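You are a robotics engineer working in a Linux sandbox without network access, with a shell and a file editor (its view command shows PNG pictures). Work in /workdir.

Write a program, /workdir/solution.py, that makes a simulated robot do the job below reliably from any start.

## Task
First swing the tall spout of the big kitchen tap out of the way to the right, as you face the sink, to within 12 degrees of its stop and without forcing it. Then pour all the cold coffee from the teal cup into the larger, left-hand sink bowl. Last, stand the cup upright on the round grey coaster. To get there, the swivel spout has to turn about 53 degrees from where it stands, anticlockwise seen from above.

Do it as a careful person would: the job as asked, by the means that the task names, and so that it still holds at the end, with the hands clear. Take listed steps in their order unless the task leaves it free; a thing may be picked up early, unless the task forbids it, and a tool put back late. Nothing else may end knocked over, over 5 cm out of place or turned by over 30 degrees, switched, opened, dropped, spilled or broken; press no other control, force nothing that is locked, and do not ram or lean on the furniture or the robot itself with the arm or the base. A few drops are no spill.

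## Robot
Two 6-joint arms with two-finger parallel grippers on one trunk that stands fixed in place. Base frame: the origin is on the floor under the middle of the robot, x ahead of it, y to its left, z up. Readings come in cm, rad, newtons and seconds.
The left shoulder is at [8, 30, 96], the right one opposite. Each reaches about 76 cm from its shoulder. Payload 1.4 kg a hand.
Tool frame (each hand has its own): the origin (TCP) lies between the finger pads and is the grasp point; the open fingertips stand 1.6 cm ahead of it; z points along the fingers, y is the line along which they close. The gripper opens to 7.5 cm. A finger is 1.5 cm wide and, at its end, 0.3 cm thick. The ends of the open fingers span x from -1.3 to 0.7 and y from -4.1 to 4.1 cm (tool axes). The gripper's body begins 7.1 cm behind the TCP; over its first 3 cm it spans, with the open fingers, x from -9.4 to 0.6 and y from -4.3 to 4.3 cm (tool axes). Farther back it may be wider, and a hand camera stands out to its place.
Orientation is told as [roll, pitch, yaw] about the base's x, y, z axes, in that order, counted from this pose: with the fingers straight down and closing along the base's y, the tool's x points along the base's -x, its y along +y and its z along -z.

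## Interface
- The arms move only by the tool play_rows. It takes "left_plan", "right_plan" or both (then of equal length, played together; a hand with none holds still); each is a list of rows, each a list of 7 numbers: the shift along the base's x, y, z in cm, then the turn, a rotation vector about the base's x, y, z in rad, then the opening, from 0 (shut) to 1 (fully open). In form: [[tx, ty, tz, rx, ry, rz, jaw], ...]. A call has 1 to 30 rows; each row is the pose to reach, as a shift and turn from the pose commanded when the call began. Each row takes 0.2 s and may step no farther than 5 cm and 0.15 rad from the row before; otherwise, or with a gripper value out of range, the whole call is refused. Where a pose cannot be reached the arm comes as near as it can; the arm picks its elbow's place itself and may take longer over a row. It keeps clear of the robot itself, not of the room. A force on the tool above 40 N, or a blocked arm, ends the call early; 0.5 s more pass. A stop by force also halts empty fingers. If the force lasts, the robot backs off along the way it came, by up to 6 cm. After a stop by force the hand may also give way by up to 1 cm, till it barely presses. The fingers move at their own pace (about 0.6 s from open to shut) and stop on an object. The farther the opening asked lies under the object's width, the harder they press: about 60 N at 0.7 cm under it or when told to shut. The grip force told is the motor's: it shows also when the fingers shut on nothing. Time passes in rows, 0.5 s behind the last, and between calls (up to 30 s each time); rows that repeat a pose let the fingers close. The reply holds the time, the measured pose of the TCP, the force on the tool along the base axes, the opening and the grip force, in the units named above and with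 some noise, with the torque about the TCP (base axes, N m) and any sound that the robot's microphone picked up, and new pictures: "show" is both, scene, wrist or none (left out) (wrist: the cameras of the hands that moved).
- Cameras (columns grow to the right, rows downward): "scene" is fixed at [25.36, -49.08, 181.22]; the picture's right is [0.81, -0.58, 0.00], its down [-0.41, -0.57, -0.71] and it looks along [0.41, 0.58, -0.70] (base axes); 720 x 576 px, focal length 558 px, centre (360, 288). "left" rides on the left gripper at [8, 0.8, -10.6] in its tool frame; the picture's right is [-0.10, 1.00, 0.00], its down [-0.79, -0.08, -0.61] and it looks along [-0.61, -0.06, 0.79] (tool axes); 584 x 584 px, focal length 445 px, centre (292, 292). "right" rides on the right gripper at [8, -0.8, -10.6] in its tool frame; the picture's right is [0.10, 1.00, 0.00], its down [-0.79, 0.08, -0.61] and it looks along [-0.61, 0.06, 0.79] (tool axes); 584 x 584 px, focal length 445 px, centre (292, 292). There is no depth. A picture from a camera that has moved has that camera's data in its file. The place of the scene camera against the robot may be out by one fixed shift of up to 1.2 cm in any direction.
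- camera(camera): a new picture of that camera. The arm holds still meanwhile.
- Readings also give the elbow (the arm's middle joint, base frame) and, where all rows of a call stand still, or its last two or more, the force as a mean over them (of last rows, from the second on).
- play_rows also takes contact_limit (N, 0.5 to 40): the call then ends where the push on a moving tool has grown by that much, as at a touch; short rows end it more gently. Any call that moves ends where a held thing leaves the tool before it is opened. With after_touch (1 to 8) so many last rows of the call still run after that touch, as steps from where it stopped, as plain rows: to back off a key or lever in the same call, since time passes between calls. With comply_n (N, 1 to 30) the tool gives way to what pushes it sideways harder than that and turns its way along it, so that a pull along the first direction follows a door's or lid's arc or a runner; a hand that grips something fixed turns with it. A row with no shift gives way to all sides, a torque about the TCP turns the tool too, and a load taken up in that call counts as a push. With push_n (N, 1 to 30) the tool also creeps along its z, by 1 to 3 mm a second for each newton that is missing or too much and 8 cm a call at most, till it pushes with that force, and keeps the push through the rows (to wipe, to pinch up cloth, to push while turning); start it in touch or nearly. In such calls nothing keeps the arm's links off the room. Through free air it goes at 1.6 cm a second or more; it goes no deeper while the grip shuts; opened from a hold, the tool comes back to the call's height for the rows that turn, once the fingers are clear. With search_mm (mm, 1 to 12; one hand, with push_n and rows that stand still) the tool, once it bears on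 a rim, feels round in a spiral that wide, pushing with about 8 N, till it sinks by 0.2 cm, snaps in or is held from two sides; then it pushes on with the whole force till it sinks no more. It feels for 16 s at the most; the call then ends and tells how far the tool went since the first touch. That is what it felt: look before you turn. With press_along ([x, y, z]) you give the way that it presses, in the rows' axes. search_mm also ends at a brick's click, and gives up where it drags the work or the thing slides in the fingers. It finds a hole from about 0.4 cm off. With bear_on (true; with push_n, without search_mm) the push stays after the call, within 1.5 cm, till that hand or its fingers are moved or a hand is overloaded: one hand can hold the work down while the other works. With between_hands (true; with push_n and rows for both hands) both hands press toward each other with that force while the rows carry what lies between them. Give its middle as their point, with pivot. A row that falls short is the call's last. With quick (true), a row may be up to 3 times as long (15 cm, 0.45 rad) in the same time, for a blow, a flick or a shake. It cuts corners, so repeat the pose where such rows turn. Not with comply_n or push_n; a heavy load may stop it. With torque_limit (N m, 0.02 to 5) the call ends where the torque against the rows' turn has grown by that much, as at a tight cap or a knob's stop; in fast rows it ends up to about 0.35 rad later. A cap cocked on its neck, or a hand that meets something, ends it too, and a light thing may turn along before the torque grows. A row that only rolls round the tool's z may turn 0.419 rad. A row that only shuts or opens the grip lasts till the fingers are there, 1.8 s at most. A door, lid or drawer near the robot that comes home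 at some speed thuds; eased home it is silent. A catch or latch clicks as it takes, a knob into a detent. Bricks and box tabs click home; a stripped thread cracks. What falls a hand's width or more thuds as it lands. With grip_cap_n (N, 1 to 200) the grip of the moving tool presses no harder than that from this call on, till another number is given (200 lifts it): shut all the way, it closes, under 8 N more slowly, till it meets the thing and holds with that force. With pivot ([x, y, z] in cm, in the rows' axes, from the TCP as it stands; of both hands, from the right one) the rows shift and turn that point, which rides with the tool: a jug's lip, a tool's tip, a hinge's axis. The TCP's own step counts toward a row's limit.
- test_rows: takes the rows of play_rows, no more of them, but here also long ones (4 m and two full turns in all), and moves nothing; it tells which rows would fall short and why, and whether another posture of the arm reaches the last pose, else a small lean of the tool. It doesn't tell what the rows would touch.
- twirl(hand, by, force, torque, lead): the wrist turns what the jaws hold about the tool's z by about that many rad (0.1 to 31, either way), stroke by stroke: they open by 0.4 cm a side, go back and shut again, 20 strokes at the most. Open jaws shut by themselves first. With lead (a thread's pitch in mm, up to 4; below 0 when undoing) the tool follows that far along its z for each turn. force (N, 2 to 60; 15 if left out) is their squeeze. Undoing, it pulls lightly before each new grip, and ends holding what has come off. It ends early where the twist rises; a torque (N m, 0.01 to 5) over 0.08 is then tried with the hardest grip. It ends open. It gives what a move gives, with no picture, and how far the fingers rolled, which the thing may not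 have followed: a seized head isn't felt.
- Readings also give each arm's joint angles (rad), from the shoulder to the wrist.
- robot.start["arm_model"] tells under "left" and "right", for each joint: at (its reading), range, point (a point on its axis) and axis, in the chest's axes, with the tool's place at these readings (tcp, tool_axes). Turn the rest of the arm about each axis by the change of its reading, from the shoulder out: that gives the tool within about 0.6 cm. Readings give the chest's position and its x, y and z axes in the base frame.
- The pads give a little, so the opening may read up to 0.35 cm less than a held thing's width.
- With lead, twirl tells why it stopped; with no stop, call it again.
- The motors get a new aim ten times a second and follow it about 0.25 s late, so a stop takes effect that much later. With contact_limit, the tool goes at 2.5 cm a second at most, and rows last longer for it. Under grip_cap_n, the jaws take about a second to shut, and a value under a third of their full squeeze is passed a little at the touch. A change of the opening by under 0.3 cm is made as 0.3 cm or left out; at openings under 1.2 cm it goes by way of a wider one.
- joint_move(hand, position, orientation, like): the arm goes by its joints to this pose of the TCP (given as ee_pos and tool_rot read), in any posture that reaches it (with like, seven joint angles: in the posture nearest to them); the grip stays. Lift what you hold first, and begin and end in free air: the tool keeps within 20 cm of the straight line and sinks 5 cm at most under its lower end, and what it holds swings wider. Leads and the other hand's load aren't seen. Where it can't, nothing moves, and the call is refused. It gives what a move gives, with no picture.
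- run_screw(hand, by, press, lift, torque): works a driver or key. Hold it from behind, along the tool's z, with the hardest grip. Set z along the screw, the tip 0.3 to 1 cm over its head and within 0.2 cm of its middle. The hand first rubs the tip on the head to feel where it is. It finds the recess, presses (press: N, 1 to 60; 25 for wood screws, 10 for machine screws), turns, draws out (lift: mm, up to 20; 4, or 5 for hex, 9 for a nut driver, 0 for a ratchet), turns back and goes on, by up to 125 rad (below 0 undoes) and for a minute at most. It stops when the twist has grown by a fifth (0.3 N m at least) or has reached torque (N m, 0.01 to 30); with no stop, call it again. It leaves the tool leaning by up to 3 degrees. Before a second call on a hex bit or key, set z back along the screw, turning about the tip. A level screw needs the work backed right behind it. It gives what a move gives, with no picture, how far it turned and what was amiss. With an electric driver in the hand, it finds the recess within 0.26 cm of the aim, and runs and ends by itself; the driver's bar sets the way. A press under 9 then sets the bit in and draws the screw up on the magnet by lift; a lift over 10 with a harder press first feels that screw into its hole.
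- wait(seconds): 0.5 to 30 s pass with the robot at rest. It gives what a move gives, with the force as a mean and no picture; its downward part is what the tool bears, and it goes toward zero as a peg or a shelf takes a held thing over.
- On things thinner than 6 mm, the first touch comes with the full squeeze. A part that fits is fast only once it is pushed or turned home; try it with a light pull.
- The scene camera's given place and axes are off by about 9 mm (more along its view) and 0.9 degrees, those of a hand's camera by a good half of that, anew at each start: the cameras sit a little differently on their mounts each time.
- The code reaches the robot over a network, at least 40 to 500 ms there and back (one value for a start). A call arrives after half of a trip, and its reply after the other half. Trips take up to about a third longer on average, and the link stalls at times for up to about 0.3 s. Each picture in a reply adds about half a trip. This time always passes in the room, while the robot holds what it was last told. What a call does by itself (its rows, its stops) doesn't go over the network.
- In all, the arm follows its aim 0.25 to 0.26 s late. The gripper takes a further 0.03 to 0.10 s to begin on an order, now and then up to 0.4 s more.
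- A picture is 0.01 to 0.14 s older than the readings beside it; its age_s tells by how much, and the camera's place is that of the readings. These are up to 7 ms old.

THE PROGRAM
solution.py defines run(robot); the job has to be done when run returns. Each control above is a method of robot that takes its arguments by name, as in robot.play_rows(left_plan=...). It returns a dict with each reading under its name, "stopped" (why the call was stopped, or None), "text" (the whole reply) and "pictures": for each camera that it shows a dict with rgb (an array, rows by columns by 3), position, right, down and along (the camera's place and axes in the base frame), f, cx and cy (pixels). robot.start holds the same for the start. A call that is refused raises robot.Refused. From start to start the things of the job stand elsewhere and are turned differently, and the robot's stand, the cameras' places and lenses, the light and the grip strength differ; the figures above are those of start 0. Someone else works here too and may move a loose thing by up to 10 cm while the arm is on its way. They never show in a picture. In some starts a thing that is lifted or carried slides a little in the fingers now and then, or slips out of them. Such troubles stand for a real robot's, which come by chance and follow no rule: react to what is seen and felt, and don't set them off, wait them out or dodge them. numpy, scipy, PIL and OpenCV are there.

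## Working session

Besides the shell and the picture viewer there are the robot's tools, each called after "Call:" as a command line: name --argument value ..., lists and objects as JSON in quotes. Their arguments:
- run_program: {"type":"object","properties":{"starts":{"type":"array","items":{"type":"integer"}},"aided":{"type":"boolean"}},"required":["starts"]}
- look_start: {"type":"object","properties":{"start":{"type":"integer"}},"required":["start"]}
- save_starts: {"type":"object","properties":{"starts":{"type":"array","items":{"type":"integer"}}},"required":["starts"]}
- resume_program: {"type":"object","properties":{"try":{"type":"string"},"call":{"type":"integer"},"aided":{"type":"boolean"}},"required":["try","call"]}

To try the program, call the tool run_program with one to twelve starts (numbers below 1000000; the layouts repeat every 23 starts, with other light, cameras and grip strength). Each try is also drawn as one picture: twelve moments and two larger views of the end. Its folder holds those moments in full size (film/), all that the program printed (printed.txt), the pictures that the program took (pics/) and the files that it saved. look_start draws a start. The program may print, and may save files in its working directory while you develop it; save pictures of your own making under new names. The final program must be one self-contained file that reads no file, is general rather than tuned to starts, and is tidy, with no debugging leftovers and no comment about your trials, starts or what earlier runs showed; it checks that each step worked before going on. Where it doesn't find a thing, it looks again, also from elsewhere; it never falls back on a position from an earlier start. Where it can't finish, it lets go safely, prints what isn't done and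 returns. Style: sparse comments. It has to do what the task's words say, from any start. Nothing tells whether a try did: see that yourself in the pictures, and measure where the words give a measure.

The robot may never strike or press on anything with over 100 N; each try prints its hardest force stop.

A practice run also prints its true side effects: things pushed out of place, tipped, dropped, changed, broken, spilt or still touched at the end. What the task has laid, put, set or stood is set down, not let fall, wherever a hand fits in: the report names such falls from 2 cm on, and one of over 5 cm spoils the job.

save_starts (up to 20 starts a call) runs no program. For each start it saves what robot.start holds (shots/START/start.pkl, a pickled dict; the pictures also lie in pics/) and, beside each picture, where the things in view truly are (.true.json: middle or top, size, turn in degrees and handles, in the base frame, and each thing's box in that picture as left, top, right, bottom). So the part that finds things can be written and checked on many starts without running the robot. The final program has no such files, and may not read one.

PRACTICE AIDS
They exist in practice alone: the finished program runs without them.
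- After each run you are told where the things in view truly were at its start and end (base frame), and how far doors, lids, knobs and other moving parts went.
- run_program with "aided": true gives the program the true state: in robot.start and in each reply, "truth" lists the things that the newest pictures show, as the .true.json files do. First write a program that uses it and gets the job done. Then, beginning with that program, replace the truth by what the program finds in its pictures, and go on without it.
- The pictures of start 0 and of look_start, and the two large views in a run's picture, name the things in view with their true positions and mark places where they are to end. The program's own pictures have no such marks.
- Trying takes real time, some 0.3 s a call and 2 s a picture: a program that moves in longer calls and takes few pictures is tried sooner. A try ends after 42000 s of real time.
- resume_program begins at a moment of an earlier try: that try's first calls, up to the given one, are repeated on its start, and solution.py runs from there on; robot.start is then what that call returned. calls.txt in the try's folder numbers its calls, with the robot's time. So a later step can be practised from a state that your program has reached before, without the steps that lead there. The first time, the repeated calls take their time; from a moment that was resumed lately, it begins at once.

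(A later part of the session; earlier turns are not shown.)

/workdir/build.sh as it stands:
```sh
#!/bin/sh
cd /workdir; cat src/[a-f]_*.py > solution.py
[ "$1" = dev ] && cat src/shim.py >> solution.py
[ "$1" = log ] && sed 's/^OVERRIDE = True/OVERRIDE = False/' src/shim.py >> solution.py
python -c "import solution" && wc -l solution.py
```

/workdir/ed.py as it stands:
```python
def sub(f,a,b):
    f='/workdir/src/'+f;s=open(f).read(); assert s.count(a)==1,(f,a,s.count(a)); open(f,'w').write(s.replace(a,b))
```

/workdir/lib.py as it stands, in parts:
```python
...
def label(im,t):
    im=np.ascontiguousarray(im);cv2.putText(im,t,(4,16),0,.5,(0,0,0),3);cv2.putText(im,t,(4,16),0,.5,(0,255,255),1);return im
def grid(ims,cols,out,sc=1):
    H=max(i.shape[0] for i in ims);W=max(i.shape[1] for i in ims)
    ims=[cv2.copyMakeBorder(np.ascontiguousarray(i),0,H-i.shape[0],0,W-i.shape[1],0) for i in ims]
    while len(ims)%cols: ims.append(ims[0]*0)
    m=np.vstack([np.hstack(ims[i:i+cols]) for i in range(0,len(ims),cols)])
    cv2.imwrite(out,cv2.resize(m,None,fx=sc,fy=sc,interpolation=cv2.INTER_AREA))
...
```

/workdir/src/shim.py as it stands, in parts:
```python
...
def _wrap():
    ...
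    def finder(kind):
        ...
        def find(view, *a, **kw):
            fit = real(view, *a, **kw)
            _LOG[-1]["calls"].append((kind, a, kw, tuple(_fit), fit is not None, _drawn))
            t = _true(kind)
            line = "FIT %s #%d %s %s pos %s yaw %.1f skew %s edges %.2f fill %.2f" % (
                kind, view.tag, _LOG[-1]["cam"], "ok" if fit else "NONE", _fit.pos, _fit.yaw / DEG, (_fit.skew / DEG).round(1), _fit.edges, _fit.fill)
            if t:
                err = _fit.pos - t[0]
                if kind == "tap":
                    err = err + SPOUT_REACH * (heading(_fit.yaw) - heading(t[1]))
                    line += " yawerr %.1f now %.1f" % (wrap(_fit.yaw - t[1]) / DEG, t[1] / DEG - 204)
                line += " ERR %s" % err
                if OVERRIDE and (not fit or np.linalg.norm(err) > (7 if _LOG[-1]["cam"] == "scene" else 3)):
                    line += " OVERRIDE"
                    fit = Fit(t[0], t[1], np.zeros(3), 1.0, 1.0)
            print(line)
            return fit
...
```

Call:
run_program --starts '[68,69,70,71,72,73,74,75,76,77,78,80]'

```text
start 68: the program ran to its end; ended at 265 s after 106 calls; force stops 4, the hardest at 70 N; side effects: none; picture: runs/013_start68/film.png
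truly, at the start (base frame, cm): swivel spout middle [84.0, -13.7, 113.7], turned to -35.0 degrees (shut -49.0, open 21.0); teal coffee cup middle [56.1, 26.9, 95.8], turned -87.0 degrees; sink middle [64.3, -6.6, 77.5], turned -90.0 degrees; slate coaster middle [41.3, 21.3, 91.8], turned -113.0 degrees; blue sponge middle [60.0, -28.7, 88.9]; sink stopper middle [56.0, 2.0, 69.4], turned -90.0 degrees; fork middle [68.8, 14.8, 102.6], turned -90.0 degrees; fork middle [70.3, 14.9, 102.5], turned -90.0 degrees; cutlery drawer middle [59.6, 42.3, 77.7], slid to 0.0 (shut 0.0, open 44.5)
truly, at the end (base frame, cm): swivel spout middle [86.4, -21.4, 113.7], turned to 21.0 degrees (shut -49.0, open 21.0); teal coffee cup middle [41.4, 19.4, 96.4], turned -70.0 degrees; sink middle [64.3, -6.6, 77.5], turned -90.0 degrees; slate coaster middle [41.3, 21.3, 91.8], turned -113.0 degrees; blue sponge middle [60.0, -28.7, 88.9]; fork middle [67.3, 17.7, 102.4], turned 90.0 degrees; green bowl middle [70.1, 32.1, 99.6], turned -91.0 degrees; fork middle [68.8, 14.8, 102.6], turned -90.0 degrees; cutlery drawer middle [59.6, 42.3, 77.7], slid to 0.0 (shut 0.0, open 44.5)
truly, parts that move: swivel spout turns from -49 (shut) to 21 (open) degrees: -35 at the start, -42.6 to 21 on the way, 21 at the end; cutlery drawer slides from 0 (shut) to 445 (open) mm: 0 at the start, 0 to 0 on the way, 0 at the end; tap lever turns from 0 (shut) to 48 (open) degrees: 0 at the start, 0 to 0 on the way, 0 at the end; hand soap pump slides from 0 (shut) to 12 (open) mm: -0 at the start, -0 to -0 on the way, -0 at the end; counter soap pump slides from 0 (shut) to 13 (open) mm: -0 at the start, -0 to -0 on the way, -0 at the end; filter tap lever turns from 0 (shut) to 50 (open) degrees: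 -0 at the start, -0 to -0 on the way, -0 at the end
The spout has been swung by about 54 degrees.
The cup has been tipped by about 111 degrees over the big bowl.
The cup stands on the coaster.

start 69: the program ran to its end; ended at 136 s after 62 calls; force stops 0; side effects: none; picture: runs/013_start69/film.png
truly, at the start (base frame, cm): swivel spout middle [89.0, -13.7, 113.7], turned to -35.0 degrees (shut -49.0, open 21.0); teal coffee cup middle [61.0, 25.9, 95.8], turned -105.0 degrees; sink middle [69.3, -6.6, 77.5], turned -90.0 degrees; slate coaster middle [47.3, 25.2, 91.8], turned 102.0 degrees; blue sponge middle [65.0, -28.7, 88.9]; cutlery drawer middle [64.6, 42.3, 77.7], slid to 0.0 (shut 0.0, open 44.5)
truly, at the end (base frame, cm): swivel spout middle [90.8, -20.7, 113.7], turned to 14.7 degrees (shut -49.0, open 21.0); teal coffee cup middle [46.2, 23.5, 96.4], turned -114.0 degrees; sink middle [69.3, -6.6, 77.5], turned -90.0 degrees; slate coaster middle [47.3, 25.2, 91.8], turned 101.0 degrees; blue sponge middle [65.0, -28.7, 88.9]
truly, parts that move: swivel spout turns from -49 (shut) to 21 (open) degrees: -35 at the start, -36.2 to 14.7 on the way, 14.7 at the end; cutlery drawer slides from 0 (shut) to 445 (open) mm: 0 at the start, 0 to 0 on the way, 0 at the end; tap lever turns from 0 (shut) to 48 (open) degrees: 0 at the start, 0 to 0 on the way, 0 at the end; hand soap pump slides from 0 (shut) to 12 (open) mm: -0 at the start, -0 to -0 on the way, -0 at the end; counter soap pump slides from 0 (shut) to 13 (open) mm: -0 at the start, -0 to -0 on the way, -0 at the end
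The spout has been swung by about 49 degrees.
The cup has been tipped by about 111 degrees over the big bowl.
The cup stands on the coaster.

start 70: the program ran to its end; ended at 136 s after 62 calls; force stops 0; side effects: none; picture: runs/013_start70/film.png
truly, at the start (base frame, cm): swivel spout middle [79.0, -13.7, 113.7], turned to -35.0 degrees (shut -49.0, open 21.0); teal coffee cup middle [51.7, 27.9, 95.8], turned -110.0 degrees; sink middle [59.3, -6.6, 77.5], turned -90.0 degrees; slate coaster middle [40.0, 20.4, 91.8], turned 178.0 degrees; blue sponge middle [55.0, -28.7, 88.9]; sink stopper middle [51.0, 2.0, 69.4], turned -90.0 degrees; disposer plate middle [56.7, -44.3, 59.4], turned to 0.0 degrees (shut 0.0, open 360.0); cutlery drawer middle [54.6, 42.3, 77.7], slid to 0.0 (shut 0.0, open 44.5); tap lever middle [86.5, -27.1, 100.5], turned to 0.0 degrees (shut 0.0, open 48.0); fork middle [63.8, 14.8, 102.6], turned -90.0 degrees; note card middle [84.6, -26.4, 106.6], turned -82.0 degrees; fork middle [65.3, 14.9, 102.5], turned -90.0 degrees; green bowl middle [65.1, 32.1, 99.6], turned -91.0 degrees; black crock middle [66.8, 48.8, 98.8], turned -90.0 degrees; fork middle [62.3, 17.7, 102.4], turned 90.0 degrees; counter soap pump middle [84.8, -44.5, 97.3], slid to -0.0 (shut 0.0, open 1.3)
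truly, at the end (base frame, cm): swivel spout middle [80.9, -20.9, 113.7], turned to 16.1 degrees (shut -49.0, open 21.0); teal coffee cup middle [38.9, 19.0, 96.4], turned -118.0 degrees; sink middle [59.3, -6.6, 77.5], turned -90.0 degrees; slate coaster middle [40.0, 20.4, 91.8], turned 178.0 degrees; blue sponge middle [55.0, -28.7, 88.9]; fork middle [62.3, 17.7, 102.4], turned 90.0 degrees; green bowl middle [65.1, 32.1, 99.6], turned -91.0 degrees; fork middle [63.8, 14.8, 102.6], turned -90.0 degrees; red serving spoon middle [66.7, 18.5, 106.4], turned 103.0 degrees; fork middle [65.3, 14.9, 102.5], turned -90.0 degrees; cutlery drawer middle [54.6, 42.3, 77.7], slid to 0.0 (shut 0.0, open 44.5); black crock middle [66.8, 48.8, 98.8], turned -90.0 degrees
truly, parts that move: swivel spout turns from -49 (shut) to 21 (open) degrees: -35 at the start, -35.3 to 16.1 on the way, 16.1 at the end; disposer plate turns from 0 (shut) to 360 (open) degrees: 0 at the start, 0 to 0 on the way, 0 at the end; cutlery drawer slides from 0 (shut) to 445 (open) mm: 0 at the start, 0 to 0 on the way, 0 at the end; tap lever turns from 0 (shut) to 48 (open) degrees: 0 at the start, 0 to 0 on the way, 0 at the end; counter soap pump slides from 0 (shut) to 13 (open) mm: -0 at the start, -0 to -0 on the way, -0 at the end; hand soap pump slides from 0 (shut) to 12 (open) mm: -0 at the start, -0 to -0 on the way, -0 at the end
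The spout has been swung by about 50 degrees.
The cup has been tipped by about 110 degrees over the big bowl.
The cup stands on the coaster.

start 71: the program ran to its end; ended at 155 s after 66 calls; force stops 0; side effects: none; picture: runs/013_start71/film.png
truly, at the start (base frame, cm): swivel spout middle [79.0, -18.7, 113.7], turned to -35.0 degrees (shut -49.0, open 21.0); teal coffee cup middle [52.0, 17.1, 95.8], turned -96.0 degrees; sink middle [59.3, -11.6, 77.5], turned -90.0 degrees; slate coaster middle [39.8, 15.4, 91.8], turned 111.0 degrees; blue sponge middle [55.0, -33.7, 88.9]; sink stopper middle [51.0, -3.0, 69.4], turned -90.0 degrees; fork middle [63.8, 9.8, 102.6], turned -90.0 degrees; fork middle [65.3, 9.9, 102.5], turned -90.0 degrees; fork middle [62.3, 12.7, 102.4], turned 90.0 degrees; cutlery drawer middle [54.6, 37.3, 77.7], slid to 0.0 (shut 0.0, open 44.5); tap lever middle [86.5, -32.1, 100.5], turned to 0.0 degrees (shut 0.0, open 48.0); note card middle [84.6, -31.4, 106.6], turned -82.0 degrees; red serving spoon middle [66.7, 13.5, 106.4], turned 103.0 degrees
truly, at the end (base frame, cm): swivel spout middle [80.9, -25.9, 113.7], turned to 16.0 degrees (shut -49.0, open 21.0); teal coffee cup middle [38.6, 14.4, 96.4], turned -71.0 degrees; sink middle [59.3, -11.6, 77.5], turned -90.0 degrees; slate coaster middle [39.8, 15.4, 91.8], turned 111.0 degrees; blue sponge middle [55.0, -33.7, 88.9]; green bowl middle [65.1, 27.1, 99.6], turned -91.0 degrees; fork middle [62.3, 12.7, 102.4], turned 90.0 degrees; fork middle [63.8, 9.8, 102.6], turned -90.0 degrees; red serving spoon middle [66.7, 13.5, 106.4], turned 103.0 degrees; black crock middle [66.8, 43.8, 98.8], turned -90.0 degrees; fork middle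 [65.3, 9.9, 102.5], turned -90.0 degrees
truly, parts that move: swivel spout turns from -49 (shut) to 21 (open) degrees: -35 at the start, -35.4 to 16 on the way, 16 at the end; cutlery drawer slides from 0 (shut) to 445 (open) mm: 0 at the start, 0 to 0 on the way, 0 at the end; tap lever turns from 0 (shut) to 48 (open) degrees: 0 at the start, 0 to 0 on the way, 0 at the end; hand soap pump slides from 0 (shut) to 12 (open) mm: -0 at the start, -0 to -0 on the way, -0 at the end; counter soap pump slides from 0 (shut) to 13 (open) mm: -0 at the start, -0 to -0 on the way, -0 at the end
The spout has been swung by about 50 degrees.
The cup has been tipped by about 107 degrees over the big bowl.
The cup stands on the coaster.

start 72: the program ran to its end; ended at 173 s after 89 calls; force stops 0; side effects: none; picture: runs/013_start72/film.png
truly, at the start (base frame, cm): swivel spout middle [89.0, -13.7, 113.7], turned to -35.0 degrees (shut -49.0, open 21.0); teal coffee cup middle [61.1, 21.4, 95.8], turned 64.0 degrees; sink middle [69.3, -6.6, 77.5], turned -90.0 degrees; slate coaster middle [47.7, 34.3, 91.8], turned -64.0 degrees; blue sponge middle [65.0, -28.7, 88.9]; cutlery drawer middle [64.6, 42.3, 77.7], slid to 0.0 (shut 0.0, open 44.5)
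truly, at the end (base frame, cm): swivel spout middle [90.8, -20.7, 113.7], turned to 14.8 degrees (shut -49.0, open 21.0); teal coffee cup middle [48.5, 34.2, 96.4], turned 40.0 degrees; sink middle [69.3, -6.6, 77.5], turned -90.0 degrees; slate coaster middle [47.7, 34.3, 91.8], turned -64.0 degrees; blue sponge middle [65.0, -28.7, 88.9]
truly, parts that move: swivel spout turns from -49 (shut) to 21 (open) degrees: -35 at the start, -35.4 to 16.1 on the way, 14.8 at the end; cutlery drawer slides from 0 (shut) to 445 (open) mm: 0 at the start, 0 to 0 on the way, 0 at the end; tap lever turns from 0 (shut) to 48 (open) degrees: 0 at the start, 0 to 0 on the way, 0 at the end; hand soap pump slides from 0 (shut) to 12 (open) mm: -0 at the start, -0 to -0 on the way, -0 at the end; counter soap pump slides from 0 (shut) to 13 (open) mm: -0 at the start, -0 to -0 on the way, -0 at the end; filter tap lever turns from 0 (shut) to 50 (open) degrees: -0 at the start, -0 to -0 on the way, -0 at the end
The spout has been swung by about 50 degrees.
Taking the cup anew: stopped in row 7 (left hand): the held thing left the tool; the commanded pose is now the measured one
Taking the cup anew: stopped in row 7 (left hand): the held thing left the tool; the commanded pose is now the measured one
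The cup has been tipped by about 109 degrees over the big bowl.
The cup stands on the coaster.

start 73: the program ran to its end; ended at 142 s after 63 calls; force stops 0; side effects: none; picture: runs/013_start73/film.png
truly, at the start (base frame, cm): swivel spout middle [79.0, 11.3, 113.7], turned to -35.0 degrees (shut -49.0, open 21.0); teal coffee cup middle [50.8, 52.4, 95.8], turned -16.0 degrees; sink middle [59.3, 18.4, 77.5], turned -90.0 degrees; slate coaster middle [35.6, 52.0, 91.8], turned 69.0 degrees; blue sponge middle [55.0, -3.7, 88.9]; sink stopper middle [51.0, 27.0, 69.4], turned -90.0 degrees; fork middle [63.8, 39.8, 102.6], turned -90.0 degrees; fork middle [62.3, 42.7, 102.4], turned 90.0 degrees; fork middle [65.3, 39.9, 102.5], turned -90.0 degrees; dessert spoon middle [64.8, -38.4, 100.8], turned 92.0 degrees; dessert spoon middle [66.2, -38.4, 100.8], turned 93.0 degrees; disposer plate middle [56.7, -19.3, 59.4], turned to 0.0 degrees (shut 0.0, open 360.0); pink rag middle [43.9, -49.1, 92.2], its own corners [[47.6, -37.6, 92.0], [56.3, -46.9, 91.8], [44.2, -62.6, 91.9], [30.7, -48.0, 91.9]], 86% lying open; dessert spoon middle [67.7, -38.4, 100.8], turned 93.0 degrees; red serving spoon middle [66.7, 43.5, 106.4], turned 103.0 degrees; dessert spoon middle [69.1, -38.4, 100.8], turned 94.0 degrees
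truly, at the end (base frame, cm): swivel spout middle [80.9, 4.1, 113.7], turned to 16.6 degrees (shut -49.0, open 21.0); teal coffee cup middle [37.5, 51.8, 96.4], turned -8.0 degrees; sink middle [59.3, 18.4, 77.5], turned -90.0 degrees; slate coaster middle [35.6, 52.0, 91.8], turned 69.0 degrees; pink rag middle [43.9, -49.1, 92.2], its own corners [[47.6, -37.6, 92.0], [56.3, -46.9, 91.8], [44.2, -62.6, 91.9], [30.7, -48.0, 91.9]], 86% lying open; fork middle [62.3, 42.7, 102.4], turned 90.0 degrees; fork middle [63.8, 39.8, 102.6], turned -90.0 degrees; dessert spoon middle [64.8, -38.4, 100.8], turned 92.0 degrees; fork middle [65.3, 39.9, 102.5], turned -90.0 degrees; dessert spoon middle [66.2, -38.4, 100.8], turned 93.0 degrees; clean sign magnet middle [30.3, -50.5, 72.5], turned -90.0 degrees; dessert spoon middle [67.7, -38.4, 100.8], turned 93.0 degrees; red serving spoon middle [66.7, 43.5, 106.4], turned 103.0 degrees; blue sponge middle [55.0, -3.7, 88.9]; dessert spoon middle [69.1, -38.4, 100.8], turned 94.0 degrees
truly, parts that move: swivel spout turns from -49 (shut) to 21 (open) degrees: -35 at the start, -35 to 16.6 on the way, 16.6 at the end; disposer plate turns from 0 (shut) to 360 (open) degrees: 0 at the start, 0 to 0 on the way, 0 at the end; cutlery drawer slides from 0 (shut) to 445 (open) mm: 0 at the start, 0 to 0 on the way, 0 at the end; tap lever turns from 0 (shut) to 48 (open) degrees: 0 at the start, 0 to 0 on the way, 0 at the end; hand soap pump slides from 0 (shut) to 12 (open) mm: -0 at the start, -0 to -0 on the way, -0 at the end; counter soap pump slides from 0 (shut) to 13 (open) mm: -0 at the start, -0 to -0 on the way, -0 at the end; filter tap lever turns from 0 (shut) to 50 (open) degrees: -0 at the start, -0 to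 -0 on the way, -0 at the end
The spout has been swung by about 52 degrees.
The cup has been tipped by about 108 degrees over the big bowl.
The cup stands on the coaster.

start 74: the program ran to its end; ended at 137 s after 62 calls; force stops 0; side effects: none; picture: runs/013_start74/film.png
truly, at the start (base frame, cm): swivel spout middle [84.0, -13.7, 113.7], turned to -35.0 degrees (shut -49.0, open 21.0); teal coffee cup middle [57.8, 19.7, 95.8], turned -85.0 degrees; sink middle [64.3, -6.6, 77.5], turned -90.0 degrees; slate coaster middle [41.5, 29.8, 91.8], turned -115.0 degrees; blue sponge middle [60.0, -28.7, 88.9]; sink stopper middle [56.0, 2.0, 69.4], turned -90.0 degrees; fork middle [68.8, 14.8, 102.6], turned -90.0 degrees; fork middle [70.3, 14.9, 102.5], turned -90.0 degrees; cutlery drawer middle [59.6, 42.3, 77.7], slid to 0.0 (shut 0.0, open 44.5)
truly, at the end (base frame, cm): swivel spout middle [86.0, -21.0, 113.7], turned to 17.1 degrees (shut -49.0, open 21.0); teal coffee cup middle [42.1, 28.4, 96.4], turned -48.0 degrees; sink middle [64.3, -6.6, 77.5], turned -90.0 degrees; slate coaster middle [41.5, 29.8, 91.8], turned -115.0 degrees; blue sponge middle [60.0, -28.7, 88.9]; fork middle [67.3, 17.7, 102.4], turned 90.0 degrees; green bowl middle [70.1, 32.1, 99.6], turned -91.0 degrees; fork middle [68.8, 14.8, 102.6], turned -90.0 degrees; cutlery drawer middle [59.6, 42.3, 77.7], slid to 0.0 (shut 0.0, open 44.5)
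truly, parts that move: swivel spout turns from -49 (shut) to 21 (open) degrees: -35 at the start, -35 to 17.1 on the way, 17.1 at the end; cutlery drawer slides from 0 (shut) to 445 (open) mm: 0 at the start, 0 to 0 on the way, 0 at the end; tap lever turns from 0 (shut) to 48 (open) degrees: 0 at the start, 0 to 0 on the way, 0 at the end; hand soap pump slides from 0 (shut) to 12 (open) mm: -0 at the start, -0 to -0 on the way, -0 at the end; counter soap pump slides from 0 (shut) to 13 (open) mm: -0 at the start, -0 to -0 on the way, -0 at the end; filter tap lever turns from 0 (shut) to 50 (open) degrees: -0 at the start, -0 to -0 on the way, -0 at the end
The spout has been swung by about 52 degrees.
The cup has been tipped by about 108 degrees over the big bowl.
The cup stands on the coaster.

start 75: the program ran to its end; ended at 138 s after 62 calls; force stops 0; side effects: none; picture: runs/013_start75/film.png
truly, at the start (base frame, cm): swivel spout middle [84.0, -13.7, 113.7], turned to -35.0 degrees (shut -49.0, open 21.0); teal coffee cup middle [56.8, 23.5, 95.8], turned -97.0 degrees; sink middle [64.3, -6.6, 77.5], turned -90.0 degrees; slate coaster middle [38.5, 28.2, 91.8], turned 112.0 degrees; blue sponge middle [60.0, -28.7, 88.9]; sink stopper middle [56.0, 2.0, 69.4], turned -90.0 degrees; disposer plate middle [61.7, -44.3, 59.4], turned to 0.0 degrees (shut 0.0, open 360.0); fork middle [68.8, 14.8, 102.6], turned -90.0 degrees; fork middle [70.3, 14.9, 102.5], turned -90.0 degrees; cutlery drawer middle [59.6, 42.3, 77.7], slid to 0.0 (shut 0.0, open 44.5)
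truly, at the end (base frame, cm): swivel spout middle [85.9, -20.9, 113.7], turned to 16.6 degrees (shut -49.0, open 21.0); teal coffee cup middle [37.7, 26.8, 96.4], turned -108.0 degrees; sink middle [64.3, -6.6, 77.5], turned -90.0 degrees; slate coaster middle [38.5, 28.2, 91.8], turned 112.0 degrees; blue sponge middle [60.0, -28.7, 88.9]; fork middle [67.3, 17.7, 102.4], turned 90.0 degrees; green bowl middle [70.1, 32.1, 99.6], turned -91.0 degrees; fork middle [68.8, 14.8, 102.6], turned -90.0 degrees; cutlery drawer middle [59.6, 42.3, 77.7], slid to 0.0 (shut 0.0, open 44.5)
truly, parts that move: swivel spout turns from -49 (shut) to 21 (open) degrees: -35 at the start, -35 to 16.6 on the way, 16.6 at the end; disposer plate turns from 0 (shut) to 360 (open) degrees: 0 at the start, 0 to 0 on the way, 0 at the end; cutlery drawer slides from 0 (shut) to 445 (open) mm: 0 at the start, 0 to 0 on the way, 0 at the end; tap lever turns from 0 (shut) to 48 (open) degrees: 0 at the start, 0 to 0 on the way, 0 at the end; hand soap pump slides from 0 (shut) to 12 (open) mm: -0 at the start, -0 to -0 on the way, -0 at the end; counter soap pump slides from 0 (shut) to 13 (open) mm: -0 at the start, -0 to -0 on the way, -0 at the end
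The spout has been swung by about 50 degrees.
The cup has been tipped by about 111 degrees over the big bowl.
The cup stands on the coaster.

start 76: the program ran to its end; ended at 144 s after 66 calls; force stops 0; side effects: none; picture: runs/013_start76/film.png
truly, at the start (base frame, cm): swivel spout middle [89.0, -18.7, 113.7], turned to -35.0 degrees (shut -49.0, open 21.0); teal coffee cup middle [61.9, 18.2, 95.8], turned 88.0 degrees; sink middle [69.3, -11.6, 77.5], turned -90.0 degrees; slate coaster middle [48.9, 28.3, 91.8], turned -65.0 degrees; blue sponge middle [65.0, -33.7, 88.9]; cutlery drawer middle [64.6, 37.3, 77.7], slid to 0.0 (shut 0.0, open 44.5)
truly, at the end (base frame, cm): swivel spout middle [90.8, -25.8, 113.7], turned to 15.4 degrees (shut -49.0, open 21.0); teal coffee cup middle [48.7, 29.5, 96.4], turned 89.0 degrees; sink middle [69.3, -11.6, 77.5], turned -90.0 degrees; slate coaster middle [48.9, 28.3, 91.8], turned -65.0 degrees; blue sponge middle [65.0, -33.7, 88.9]
truly, parts that move: swivel spout turns from -49 (shut) to 21 (open) degrees: -35 at the start, -35.1 to 15.4 on the way, 15.4 at the end; cutlery drawer slides from 0 (shut) to 445 (open) mm: 0 at the start, 0 to 0 on the way, 0 at the end; tap lever turns from 0 (shut) to 48 (open) degrees: 0 at the start, 0 to 0 on the way, 0 at the end; hand soap pump slides from 0 (shut) to 12 (open) mm: -0 at the start, -0 to -0 on the way, -0 at the end; counter soap pump slides from 0 (shut) to 13 (open) mm: -0 at the start, -0 to -0 on the way, -0 at the end
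The spout has been swung by about 50 degrees.
The cup has been tipped by about 109 degrees over the big bowl.
The cup stands on the coaster.

start 77: the program ran to its end; ended at 126 s after 62 calls; force stops 0; side effects: none; picture: runs/013_start77/film.png
truly, at the start (base frame, cm): swivel spout middle [84.0, -13.7, 113.7], turned to -35.0 degrees (shut -49.0, open 21.0); teal coffee cup middle [55.3, 23.6, 95.8], turned -9.0 degrees; sink middle [64.3, -6.6, 77.5], turned -90.0 degrees; slate coaster middle [46.4, 35.3, 91.8], turned 14.0 degrees; blue sponge middle [60.0, -28.7, 88.9]; sink stopper middle [56.0, 2.0, 69.4], turned -90.0 degrees; fork middle [68.8, 14.8, 102.6], turned -90.0 degrees; fork middle [70.3, 14.9, 102.5], turned -90.0 degrees; cutlery drawer middle [59.6, 42.3, 77.7], slid to 0.0 (shut 0.0, open 44.5)
truly, at the end (base frame, cm): swivel spout middle [86.1, -21.1, 113.7], turned to 17.9 degrees (shut -49.0, open 21.0); teal coffee cup middle [47.6, 35.5, 96.4], turned 6.0 degrees; sink middle [64.3, -6.6, 77.5], turned -90.0 degrees; slate coaster middle [46.4, 35.3, 91.8], turned 14.0 degrees; blue sponge middle [60.0, -28.7, 88.9]; fork middle [67.3, 17.7, 102.4], turned 90.0 degrees; green bowl middle [70.1, 32.1, 99.6], turned -91.0 degrees; fork middle [68.8, 14.8, 102.6], turned -90.0 degrees
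truly, parts that move: swivel spout turns from -49 (shut) to 21 (open) degrees: -35 at the start, -35 to 17.9 on the way, 17.9 at the end; cutlery drawer slides from 0 (shut) to 445 (open) mm: 0 at the start, 0 to 0 on the way, 0 at the end; tap lever turns from 0 (shut) to 48 (open) degrees: 0 at the start, 0 to 0 on the way, 0 at the end; hand soap pump slides from 0 (shut) to 12 (open) mm: -0 at the start, -0 to -0 on the way, -0 at the end; counter soap pump slides from 0 (shut) to 13 (open) mm: -0 at the start, -0 to -0 on the way, -0 at the end
The spout has been swung by about 52 degrees.
The cup has been tipped by about 111 degrees over the big bowl.
The cup stands on the coaster.

start 78: the program ran to its end; ended at 134 s after 62 calls; force stops 0; side effects: none; picture: runs/013_start78/film.png
truly, at the start (base frame, cm): swivel spout middle [89.0, -18.7, 113.7], turned to -35.0 degrees (shut -49.0, open 21.0); teal coffee cup middle [59.5, 15.2, 95.8], turned 175.0 degrees; sink middle [69.3, -11.6, 77.5], turned -90.0 degrees; slate coaster middle [49.7, 28.9, 91.8], turned -26.0 degrees; blue sponge middle [65.0, -33.7, 88.9]; cutlery drawer middle [64.6, 37.3, 77.7], slid to 0.0 (shut 0.0, open 44.5)
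truly, at the end (base frame, cm): swivel spout middle [90.7, -25.7, 113.7], turned to 14.6 degrees (shut -49.0, open 21.0); teal coffee cup middle [47.8, 28.6, 96.4], turned -171.0 degrees; sink middle [69.3, -11.6, 77.5], turned -90.0 degrees; slate coaster middle [49.7, 28.9, 91.8], turned -26.0 degrees; blue sponge middle [65.0, -33.7, 88.9]
truly, parts that move: swivel spout turns from -49 (shut) to 21 (open) degrees: -35 at the start, -36.3 to 14.6 on the way, 14.6 at the end; cutlery drawer slides from 0 (shut) to 445 (open) mm: 0 at the start, 0 to 0 on the way, 0 at the end; tap lever turns from 0 (shut) to 48 (open) degrees: 0 at the start, 0 to 0 on the way, 0 at the end; hand soap pump slides from 0 (shut) to 12 (open) mm: -0 at the start, -0 to -0 on the way, -0 at the end; counter soap pump slides from 0 (shut) to 13 (open) mm: -0 at the start, -0 to -0 on the way, -0 at the end; filter tap lever turns from 0 (shut) to 50 (open) degrees: -0 at the start, -0 to -0 on the way, -0 at the end
The spout has been swung by about 51 degrees.
The cup has been tipped by about 111 degrees over the big bowl.
The cup stands on the coaster.

start 80: the program ran to its end; ended at 132 s after 57 calls; force stops 2, the hardest at 57 N; side effects: none; picture: runs/013_start80/film.png
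truly, at the start (base frame, cm): swivel spout middle [79.0, 11.3, 113.7], turned to -35.0 degrees (shut -49.0, open 21.0); teal coffee cup middle [49.2, 46.5, 95.8], turned 63.0 degrees; sink middle [59.3, 18.4, 77.5], turned -90.0 degrees; slate coaster middle [33.4, 58.8, 91.8], turned -86.0 degrees; blue sponge middle [55.0, -3.7, 88.9]; sink stopper middle [51.0, 27.0, 69.4], turned -90.0 degrees; fork middle [63.8, 39.8, 102.6], turned -90.0 degrees; fork middle [62.3, 42.7, 102.4], turned 90.0 degrees; fork middle [65.3, 39.9, 102.5], turned -90.0 degrees; disposer plate middle [56.7, -19.3, 59.4], turned to 0.0 degrees (shut 0.0, open 360.0); pink rag middle [43.9, -49.1, 92.2], its own corners [[47.6, -37.6, 92.0], [56.3, -46.9, 91.8], [44.2, -62.6, 91.9], [30.7, -48.0, 91.9]], 86% lying open; dessert spoon middle [67.7, -38.4, 100.8], turned 93.0 degrees; red serving spoon middle [66.7, 43.5, 106.4], turned 103.0 degrees; dessert spoon middle [69.1, -38.4, 100.8], turned 94.0 degrees; green bowl middle [65.1, 57.1, 99.6], turned -91.0 degrees; red bowl middle [72.9, 55.6, 102.4], turned -94.0 degrees
truly, at the end (base frame, cm): swivel spout middle [81.4, 3.6, 113.7], turned to 21.0 degrees (shut -49.0, open 21.0); teal coffee cup middle [49.2, 46.5, 95.8], turned 63.0 degrees; sink middle [59.3, 18.4, 77.5], turned -90.0 degrees; slate coaster middle [33.4, 58.8, 91.8], turned -86.0 degrees; pink rag middle [43.9, -49.1, 92.2], its own corners [[47.6, -37.6, 92.0], [56.3, -46.9, 91.8], [44.2, -62.6, 91.9], [30.7, -48.0, 91.9]], 86% lying open; fork middle [62.3, 42.7, 102.4], turned 90.0 degrees; fork middle [63.8, 39.8, 102.6], turned -90.0 degrees; dessert spoon middle [64.8, -38.4, 100.8], turned 92.0 degrees; fork middle [65.3, 39.9, 102.5], turned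 -90.0 degrees; dessert spoon middle [66.2, -38.4, 100.8], turned 93.0 degrees; dessert spoon middle [67.7, -38.4, 100.8], turned 93.0 degrees; red serving spoon middle [66.7, 43.5, 106.4], turned 103.0 degrees; blue sponge middle [55.0, -3.7, 88.9]; dessert spoon middle [69.1, -38.4, 100.8], turned 94.0 degrees
truly, parts that move: swivel spout turns from -49 (shut) to 21 (open) degrees: -35 at the start, -35 to 21 on the way, 21 at the end; disposer plate turns from 0 (shut) to 360 (open) degrees: 0 at the start, 0 to 0 on the way, 0 at the end; counter soap pump slides from 0 (shut) to 13 (open) mm: -0 at the start, -0 to -0 on the way, -0 at the end; cutlery drawer slides from 0 (shut) to 445 (open) mm: 0 at the start, 0 to 0 on the way, 0 at the end; hand soap pump slides from 0 (shut) to 12 (open) mm: -0 at the start, -0 to -0 on the way, -0 at the end; tap lever turns from 0 (shut) to 48 (open) degrees: 0 at the start, 0 to 0 on the way, 0 at the end; filter tap lever turns from 0 (shut) to 50 (open) degrees: -0 at the start, -0 to -0 on the way, -0 at the end
Stopped: the spout did not turn far enough
Not done: swing the spout aside; pour the coffee into the big bowl; stand the cup on the coaster.
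```

```bash
cd /workdir && ls runs/013_start68 runs/013_start68/pics && cut -c1-220 runs/013_start68/calls.txt | head -70
```

```text
runs/013_start68:
calls.txt
film
film.png
pics
printed.txt
solution.py

runs/013_start68/pics:
000_left.json
000_left.png
000_right.json
000_right.png
000_scene.json
000_scene.png
004_right.json
004_right.png
006_left.json
006_left.png
007_scene.json
007_scene.png
010_right.json
010_right.png
012_right.json
012_right.png
028_right.json
028_right.png
030_right.json
030_right.png
043_right.json
043_right.png
045_right.json
045_right.png
057_right.json
057_right.png
060_right.json
060_right.png
070_right.json
070_right.png
073_right.json
073_right.png
085_right.json
085_right.png
088_scene.json
088_scene.png
090_left.json
090_left.png
091_scene.json
091_scene.png
092_scene.json
092_scene.png
094_left.json
094_left.png
096_left.json
096_left.png
101_left.json
101_left.png
103_left.json
103_left.png
107_left.json
107_left.png
112_left.json
112_left.png
117_left.json
117_left.png
121_scene.json
121_scene.png
122_left.json
122_left.png
124_left.json
124_left.png
132_left.json
132_left.png
1 2.9 s play_rows
2 6.6 s play_rows
3 7.2 s camera
4 10.8 s play_rows
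5 11.4 s camera
6 12.4 s camera
7 17.5 s play_rows
8 18.1 s camera
9 21.7 s play_rows
10 22.2 s camera
11 25.9 s play_rows
12 28.9 s play_rows
13 30.4 s play_rows
14 31.9 s play_rows
15 33.4 s play_rows
16 37.1 s play_rows
17 42.0 s play_rows
18 44.4 s play_rows
19 47.6 s play_rows
20 50.9 s play_rows
21 51.4 s camera
22 54.5 s play_rows
23 55.0 s camera
24 58.8 s play_rows
25 62.0 s play_rows
26 63.5 s play_rows
27 67.4 s play_rows
28 70.8 s play_rows
29 73.2 s play_rows
30 76.5 s play_rows
31 80.0 s play_rows
32 80.5 s camera
33 84.0 s play_rows
34 84.5 s camera
35 88.2 s play_rows
36 91.1 s play_rows
37 92.7 s play_rows
38 94.2 s play_rows
39 95.8 s play_rows
40 98.0 s play_rows
41 101.3 s play_rows
42 104.7 s play_rows
43 105.2 s camera
44 108.5 s play_rows
45 109.0 s camera
46 112.8 s play_rows
47 115.8 s play_rows
48 117.3 s play_rows
49 118.9 s play_rows
50 121.1 s play_rows
51 124.3 s play_rows
52 127.8 s play_rows
53 128.3 s camera
54 131.7 s play_rows
55 132.3 s camera
56 135.9 s play_rows
57 138.9 s play_rows
58 145.0 s play_rows
59 151.6 s play_rows
60 153.8 s play_rows
61 156.4 s play_rows
62 159.7 s play_rows
63 163.0 s play_rows
64 163.6 s camera
65 168.6 s play_rows
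66 169.2 s camera
67 172.7 s play_rows
68 173.2 s camera
69 174.2 s camera
70 175.3 s camera
```

```bash
cd /workdir && cut -c1-220 runs/013_start80/calls.txt | head -70
```

```text
1 2.6 s play_rows
2 6.0 s play_rows
3 6.1 s camera
4 8.9 s play_rows
5 12.3 s play_rows
6 12.4 s camera
7 12.7 s camera
8 18.3 s play_rows
9 18.4 s camera
10 21.2 s play_rows
11 21.3 s camera
12 27.8 s play_rows
13 31.4 s play_rows
14 31.4 s camera
15 34.5 s play_rows
16 34.6 s camera
17 37.6 s play_rows
18 39.8 s play_rows
19 41.6 s play_rows
20 44.4 s play_rows
21 47.4 s play_rows
22 47.5 s camera
23 50.1 s play_rows
24 50.2 s camera
25 53.2 s play_rows
26 55.9 s play_rows
27 61.3 s play_rows
28 66.9 s play_rows
29 68.7 s play_rows
30 71.5 s play_rows
31 74.5 s play_rows
32 74.5 s camera
33 79.6 s play_rows
34 83.7 s play_rows
35 83.8 s camera
36 86.7 s play_rows
37 86.7 s camera
38 89.8 s play_rows
39 92.4 s play_rows
40 94.2 s play_rows
41 97.0 s play_rows
42 99.6 s play_rows
43 99.7 s camera
44 102.3 s play_rows
45 102.4 s camera
46 104.5 s play_rows
47 104.6 s camera
48 107.3 s play_rows
49 109.7 s play_rows
50 110.7 s play_rows
51 117.8 s play_rows
52 120.2 s play_rows
53 123.0 s play_rows
54 126.0 s play_rows
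55 126.1 s camera
56 127.8 s play_rows
57 132.2 s play_rows
```

View /workdir/runs/013_start80/film.png

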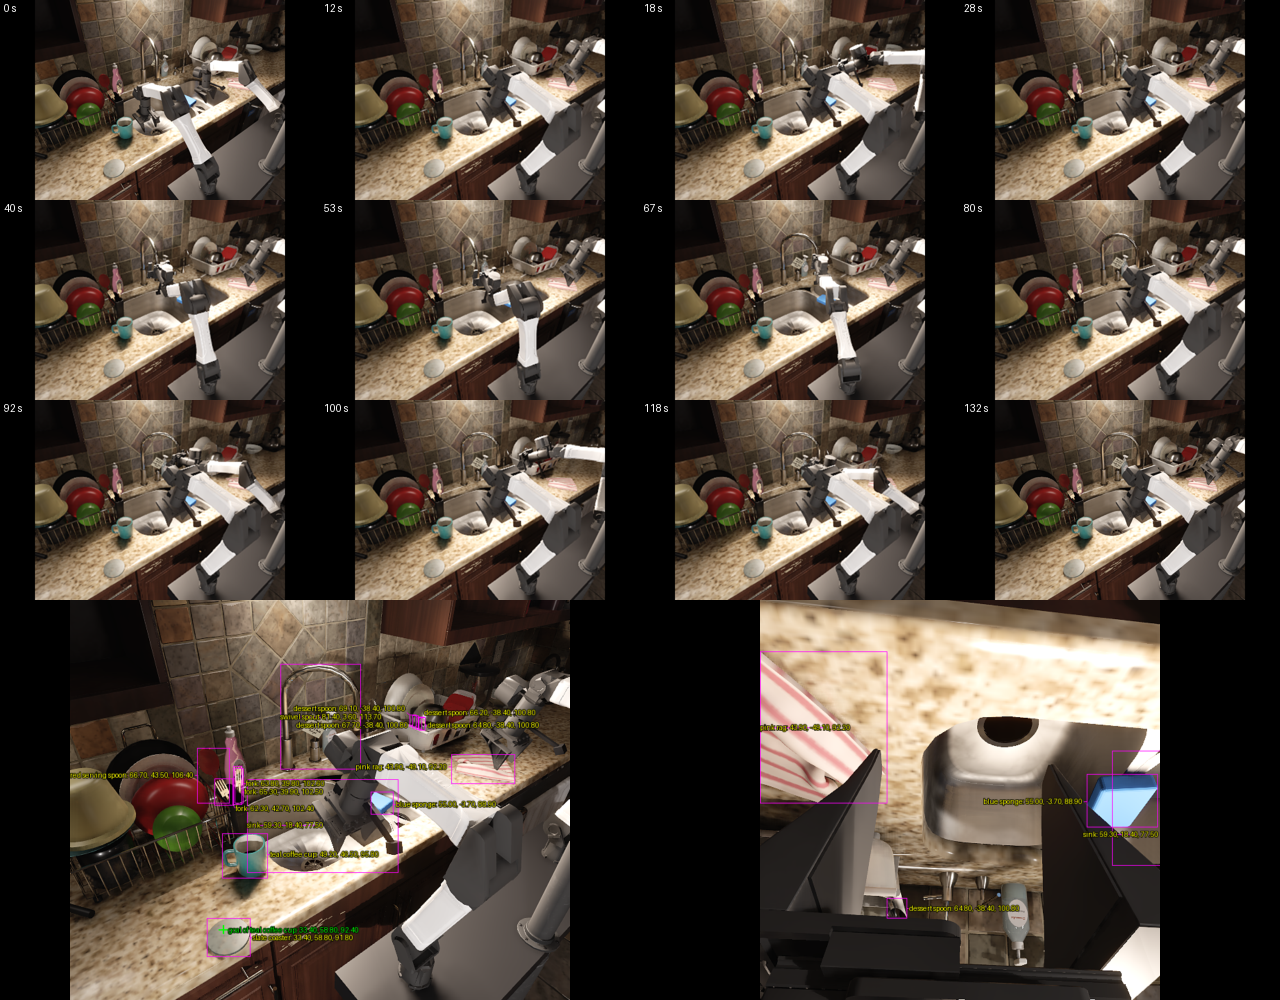

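```bash
cd /workdir && cp solution.py old/solution_v3.py && ./build.sh log
```

```text
1203 solution.py
```

Call:
run_program --starts '[68,80]' --aided true

```text
start 68: the program crashed; ended at 155 s after 60 calls; force stops 0; side effects: none; picture: runs/014_start68/film.png
truly, at the start (base frame, cm): swivel spout middle [84.0, -13.7, 113.7], turned to -35.0 degrees (shut -49.0, open 21.0); teal coffee cup middle [56.1, 26.9, 95.8], turned -87.0 degrees; sink middle [64.3, -6.6, 77.5], turned -90.0 degrees; slate coaster middle [41.3, 21.3, 91.8], turned -113.0 degrees; blue sponge middle [60.0, -28.7, 88.9]; sink stopper middle [56.0, 2.0, 69.4], turned -90.0 degrees; fork middle [68.8, 14.8, 102.6], turned -90.0 degrees; fork middle [70.3, 14.9, 102.5], turned -90.0 degrees; cutlery drawer middle [59.6, 42.3, 77.7], slid to 0.0 (shut 0.0, open 44.5)
truly, at the end (base frame, cm): swivel spout middle [85.7, -20.6, 113.7], turned to 13.7 degrees (shut -49.0, open 21.0); teal coffee cup middle [41.5, 19.5, 96.4], turned -73.0 degrees; sink middle [64.3, -6.6, 77.5], turned -90.0 degrees; slate coaster middle [41.3, 21.3, 91.8], turned -113.0 degrees; blue sponge middle [60.0, -28.7, 88.9]; fork middle [67.3, 17.7, 102.4], turned 90.0 degrees; green bowl middle [70.1, 32.1, 99.6], turned -91.0 degrees; fork middle [68.8, 14.8, 102.6], turned -90.0 degrees; cutlery drawer middle [59.6, 42.3, 77.7], slid to 0.0 (shut 0.0, open 44.5)
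truly, parts that move: swivel spout turns from -49 (shut) to 21 (open) degrees: -35 at the start, -35.4 to 13.7 on the way, 13.7 at the end; cutlery drawer slides from 0 (shut) to 445 (open) mm: 0 at the start, 0 to 0 on the way, 0 at the end; tap lever turns from 0 (shut) to 48 (open) degrees: 0 at the start, 0 to 0 on the way, 0 at the end; hand soap pump slides from 0 (shut) to 12 (open) mm: -0 at the start, -0 to -0 on the way, -0 at the end; counter soap pump slides from 0 (shut) to 13 (open) mm: -0 at the start, -0 to -0 on the way, -0 at the end
Traceback (most recent call last):
  File "solution.py", line 1201, in run
    pickle.dump(_LOG, open("log.pkl", "wb"))
    ~~~~~~~~~~~^^^^^^^^^^^^^^^^^^^^^^^^^^^^^
_pickle.PicklingError: Can't pickle <class '<run_path>.Fit'>: import of module '<run_path>' failed

start 80: the program crashed; ended at 137 s after 64 calls; force stops 0; side effects: none; picture: runs/014_start80/film.png
truly, at the start (base frame, cm): swivel spout middle [79.0, 11.3, 113.7], turned to -35.0 degrees (shut -49.0, open 21.0); teal coffee cup middle [49.2, 46.5, 95.8], turned 63.0 degrees; sink middle [59.3, 18.4, 77.5], turned -90.0 degrees; slate coaster middle [33.4, 58.8, 91.8], turned -86.0 degrees; blue sponge middle [55.0, -3.7, 88.9]; sink stopper middle [51.0, 27.0, 69.4], turned -90.0 degrees; fork middle [63.8, 39.8, 102.6], turned -90.0 degrees; fork middle [62.3, 42.7, 102.4], turned 90.0 degrees; fork middle [65.3, 39.9, 102.5], turned -90.0 degrees; disposer plate middle [56.7, -19.3, 59.4], turned to 0.0 degrees (shut 0.0, open 360.0); pink rag middle [43.9, -49.1, 92.2], its own corners [[47.6, -37.6, 92.0], [56.3, -46.9, 91.8], [44.2, -62.6, 91.9], [30.7, -48.0, 91.9]], 86% lying open; dessert spoon middle [67.7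, -38.4, 100.8], turned 93.0 degrees; red serving spoon middle [66.7, 43.5, 106.4], turned 103.0 degrees; dessert spoon middle [69.1, -38.4, 100.8], turned 94.0 degrees; green bowl middle [65.1, 57.1, 99.6], turned -91.0 degrees; red bowl middle [72.9, 55.6, 102.4], turned -94.0 degrees
truly, at the end (base frame, cm): swivel spout middle [81.0, 4.1, 113.7], turned to 16.8 degrees (shut -49.0, open 21.0); teal coffee cup middle [33.5, 60.5, 96.4], turned 76.0 degrees; sink middle [59.3, 18.4, 77.5], turned -90.0 degrees; slate coaster middle [33.4, 58.8, 91.8], turned -86.0 degrees; pink rag middle [43.9, -49.1, 92.2], its own corners [[47.6, -37.6, 92.0], [56.3, -46.9, 91.8], [44.2, -62.6, 91.9], [30.7, -48.0, 91.9]], 86% lying open; fork middle [62.3, 42.7, 102.4], turned 90.0 degrees; fork middle [63.8, 39.8, 102.6], turned -90.0 degrees; dessert spoon middle [64.8, -38.4, 100.8], turned 92.0 degrees; fork middle [65.3, 39.9, 102.5], turned -90.0 degrees; dessert spoon middle [66.2, -38.4, 100.8], turned 93.0 degrees; dessert spoon middle [67.7, -38.4, 100.8], turned 93.0 degrees; red serving spoon middle [66.7, 43.5, 106.4], turned 103.0 degrees; blue sponge middle [55.0, -3.7, 88.9]; dessert spoon middle [69.1, -38.4, 100.8], turned 94.0 degrees
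truly, parts that move: swivel spout turns from -49 (shut) to 21 (open) degrees: -35 at the start, -35 to 16.8 on the way, 16.8 at the end; disposer plate turns from 0 (shut) to 360 (open) degrees: 0 at the start, 0 to 0 on the way, 0 at the end; counter soap pump slides from 0 (shut) to 13 (open) mm: -0 at the start, -0 to -0 on the way, -0 at the end; cutlery drawer slides from 0 (shut) to 445 (open) mm: 0 at the start, 0 to 0 on the way, 0 at the end; hand soap pump slides from 0 (shut) to 12 (open) mm: -0 at the start, -0 to -0 on the way, -0 at the end; tap lever turns from 0 (shut) to 48 (open) degrees: 0 at the start, 0 to 0 on the way, 0 at the end; filter tap lever turns from 0 (shut) to 50 (open) degrees: -0 at the start, -0 to -0 on the way, -0 at the end
Traceback (most recent call last):
  File "solution.py", line 1201, in run
    pickle.dump(_LOG, open("log.pkl", "wb"))
    ~~~~~~~~~~~^^^^^^^^^^^^^^^^^^^^^^^^^^^^^
_pickle.PicklingError: Can't pickle <class '<run_path>.Fit'>: import of module '<run_path>' failed
```

```bash
cd /workdir && python - <<'EOF'
from ed import sub
sub('shim.py','append((kind, a, kw, tuple(_fit)','append((kind, [tuple(x) if isinstance(x, tuple) else x for x in a], kw, tuple(_fit)')
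EOF
cat runs/013_start68/pics/012_right.json; echo; ls runs/013_start80/pics | grep png | tr '\n' ' '
cat > raw.py <<'EOF'
from lib import *
# raw.py cols scale run files...
ims=[]
for f in sys.argv[4:]:
    p=glob.glob(sys.argv[3]+'/pics/'+f+'_*.png')[0]
    im=cv2.imread(p)
    ims.append(label(im if 'scene' in p else im[::-1,::-1],os.path.basename(p)))
grid(ims,int(sys.argv[1]),'v/a.png',float(sys.argv[2]))
EOF
python raw.py 4 0.6 runs/013_start68 010 012 028 030 043 045 057 060 070 073 085
```

```text
{"position": [51.82, -16.1, 106.56], "right": [-0.3301, 0.9392, -0.0949], "down": [-0.3842, -0.0419, 0.9223], "along": [0.8622, 0.3409, 0.3746], "f": 444.9, "cx": 292.0, "cy": 292.0, "age_s": 0.039}
000_left.png 000_right.png 000_scene.png 004_right.png 008_left.png 009_scene.png 012_right.png 014_right.png 018_left.png 021_left.png 029_left.png 031_left.png 043_left.png 047_right.png 050_right.png 058_right.png 060_right.png 062_right.png 073_right.png 
```

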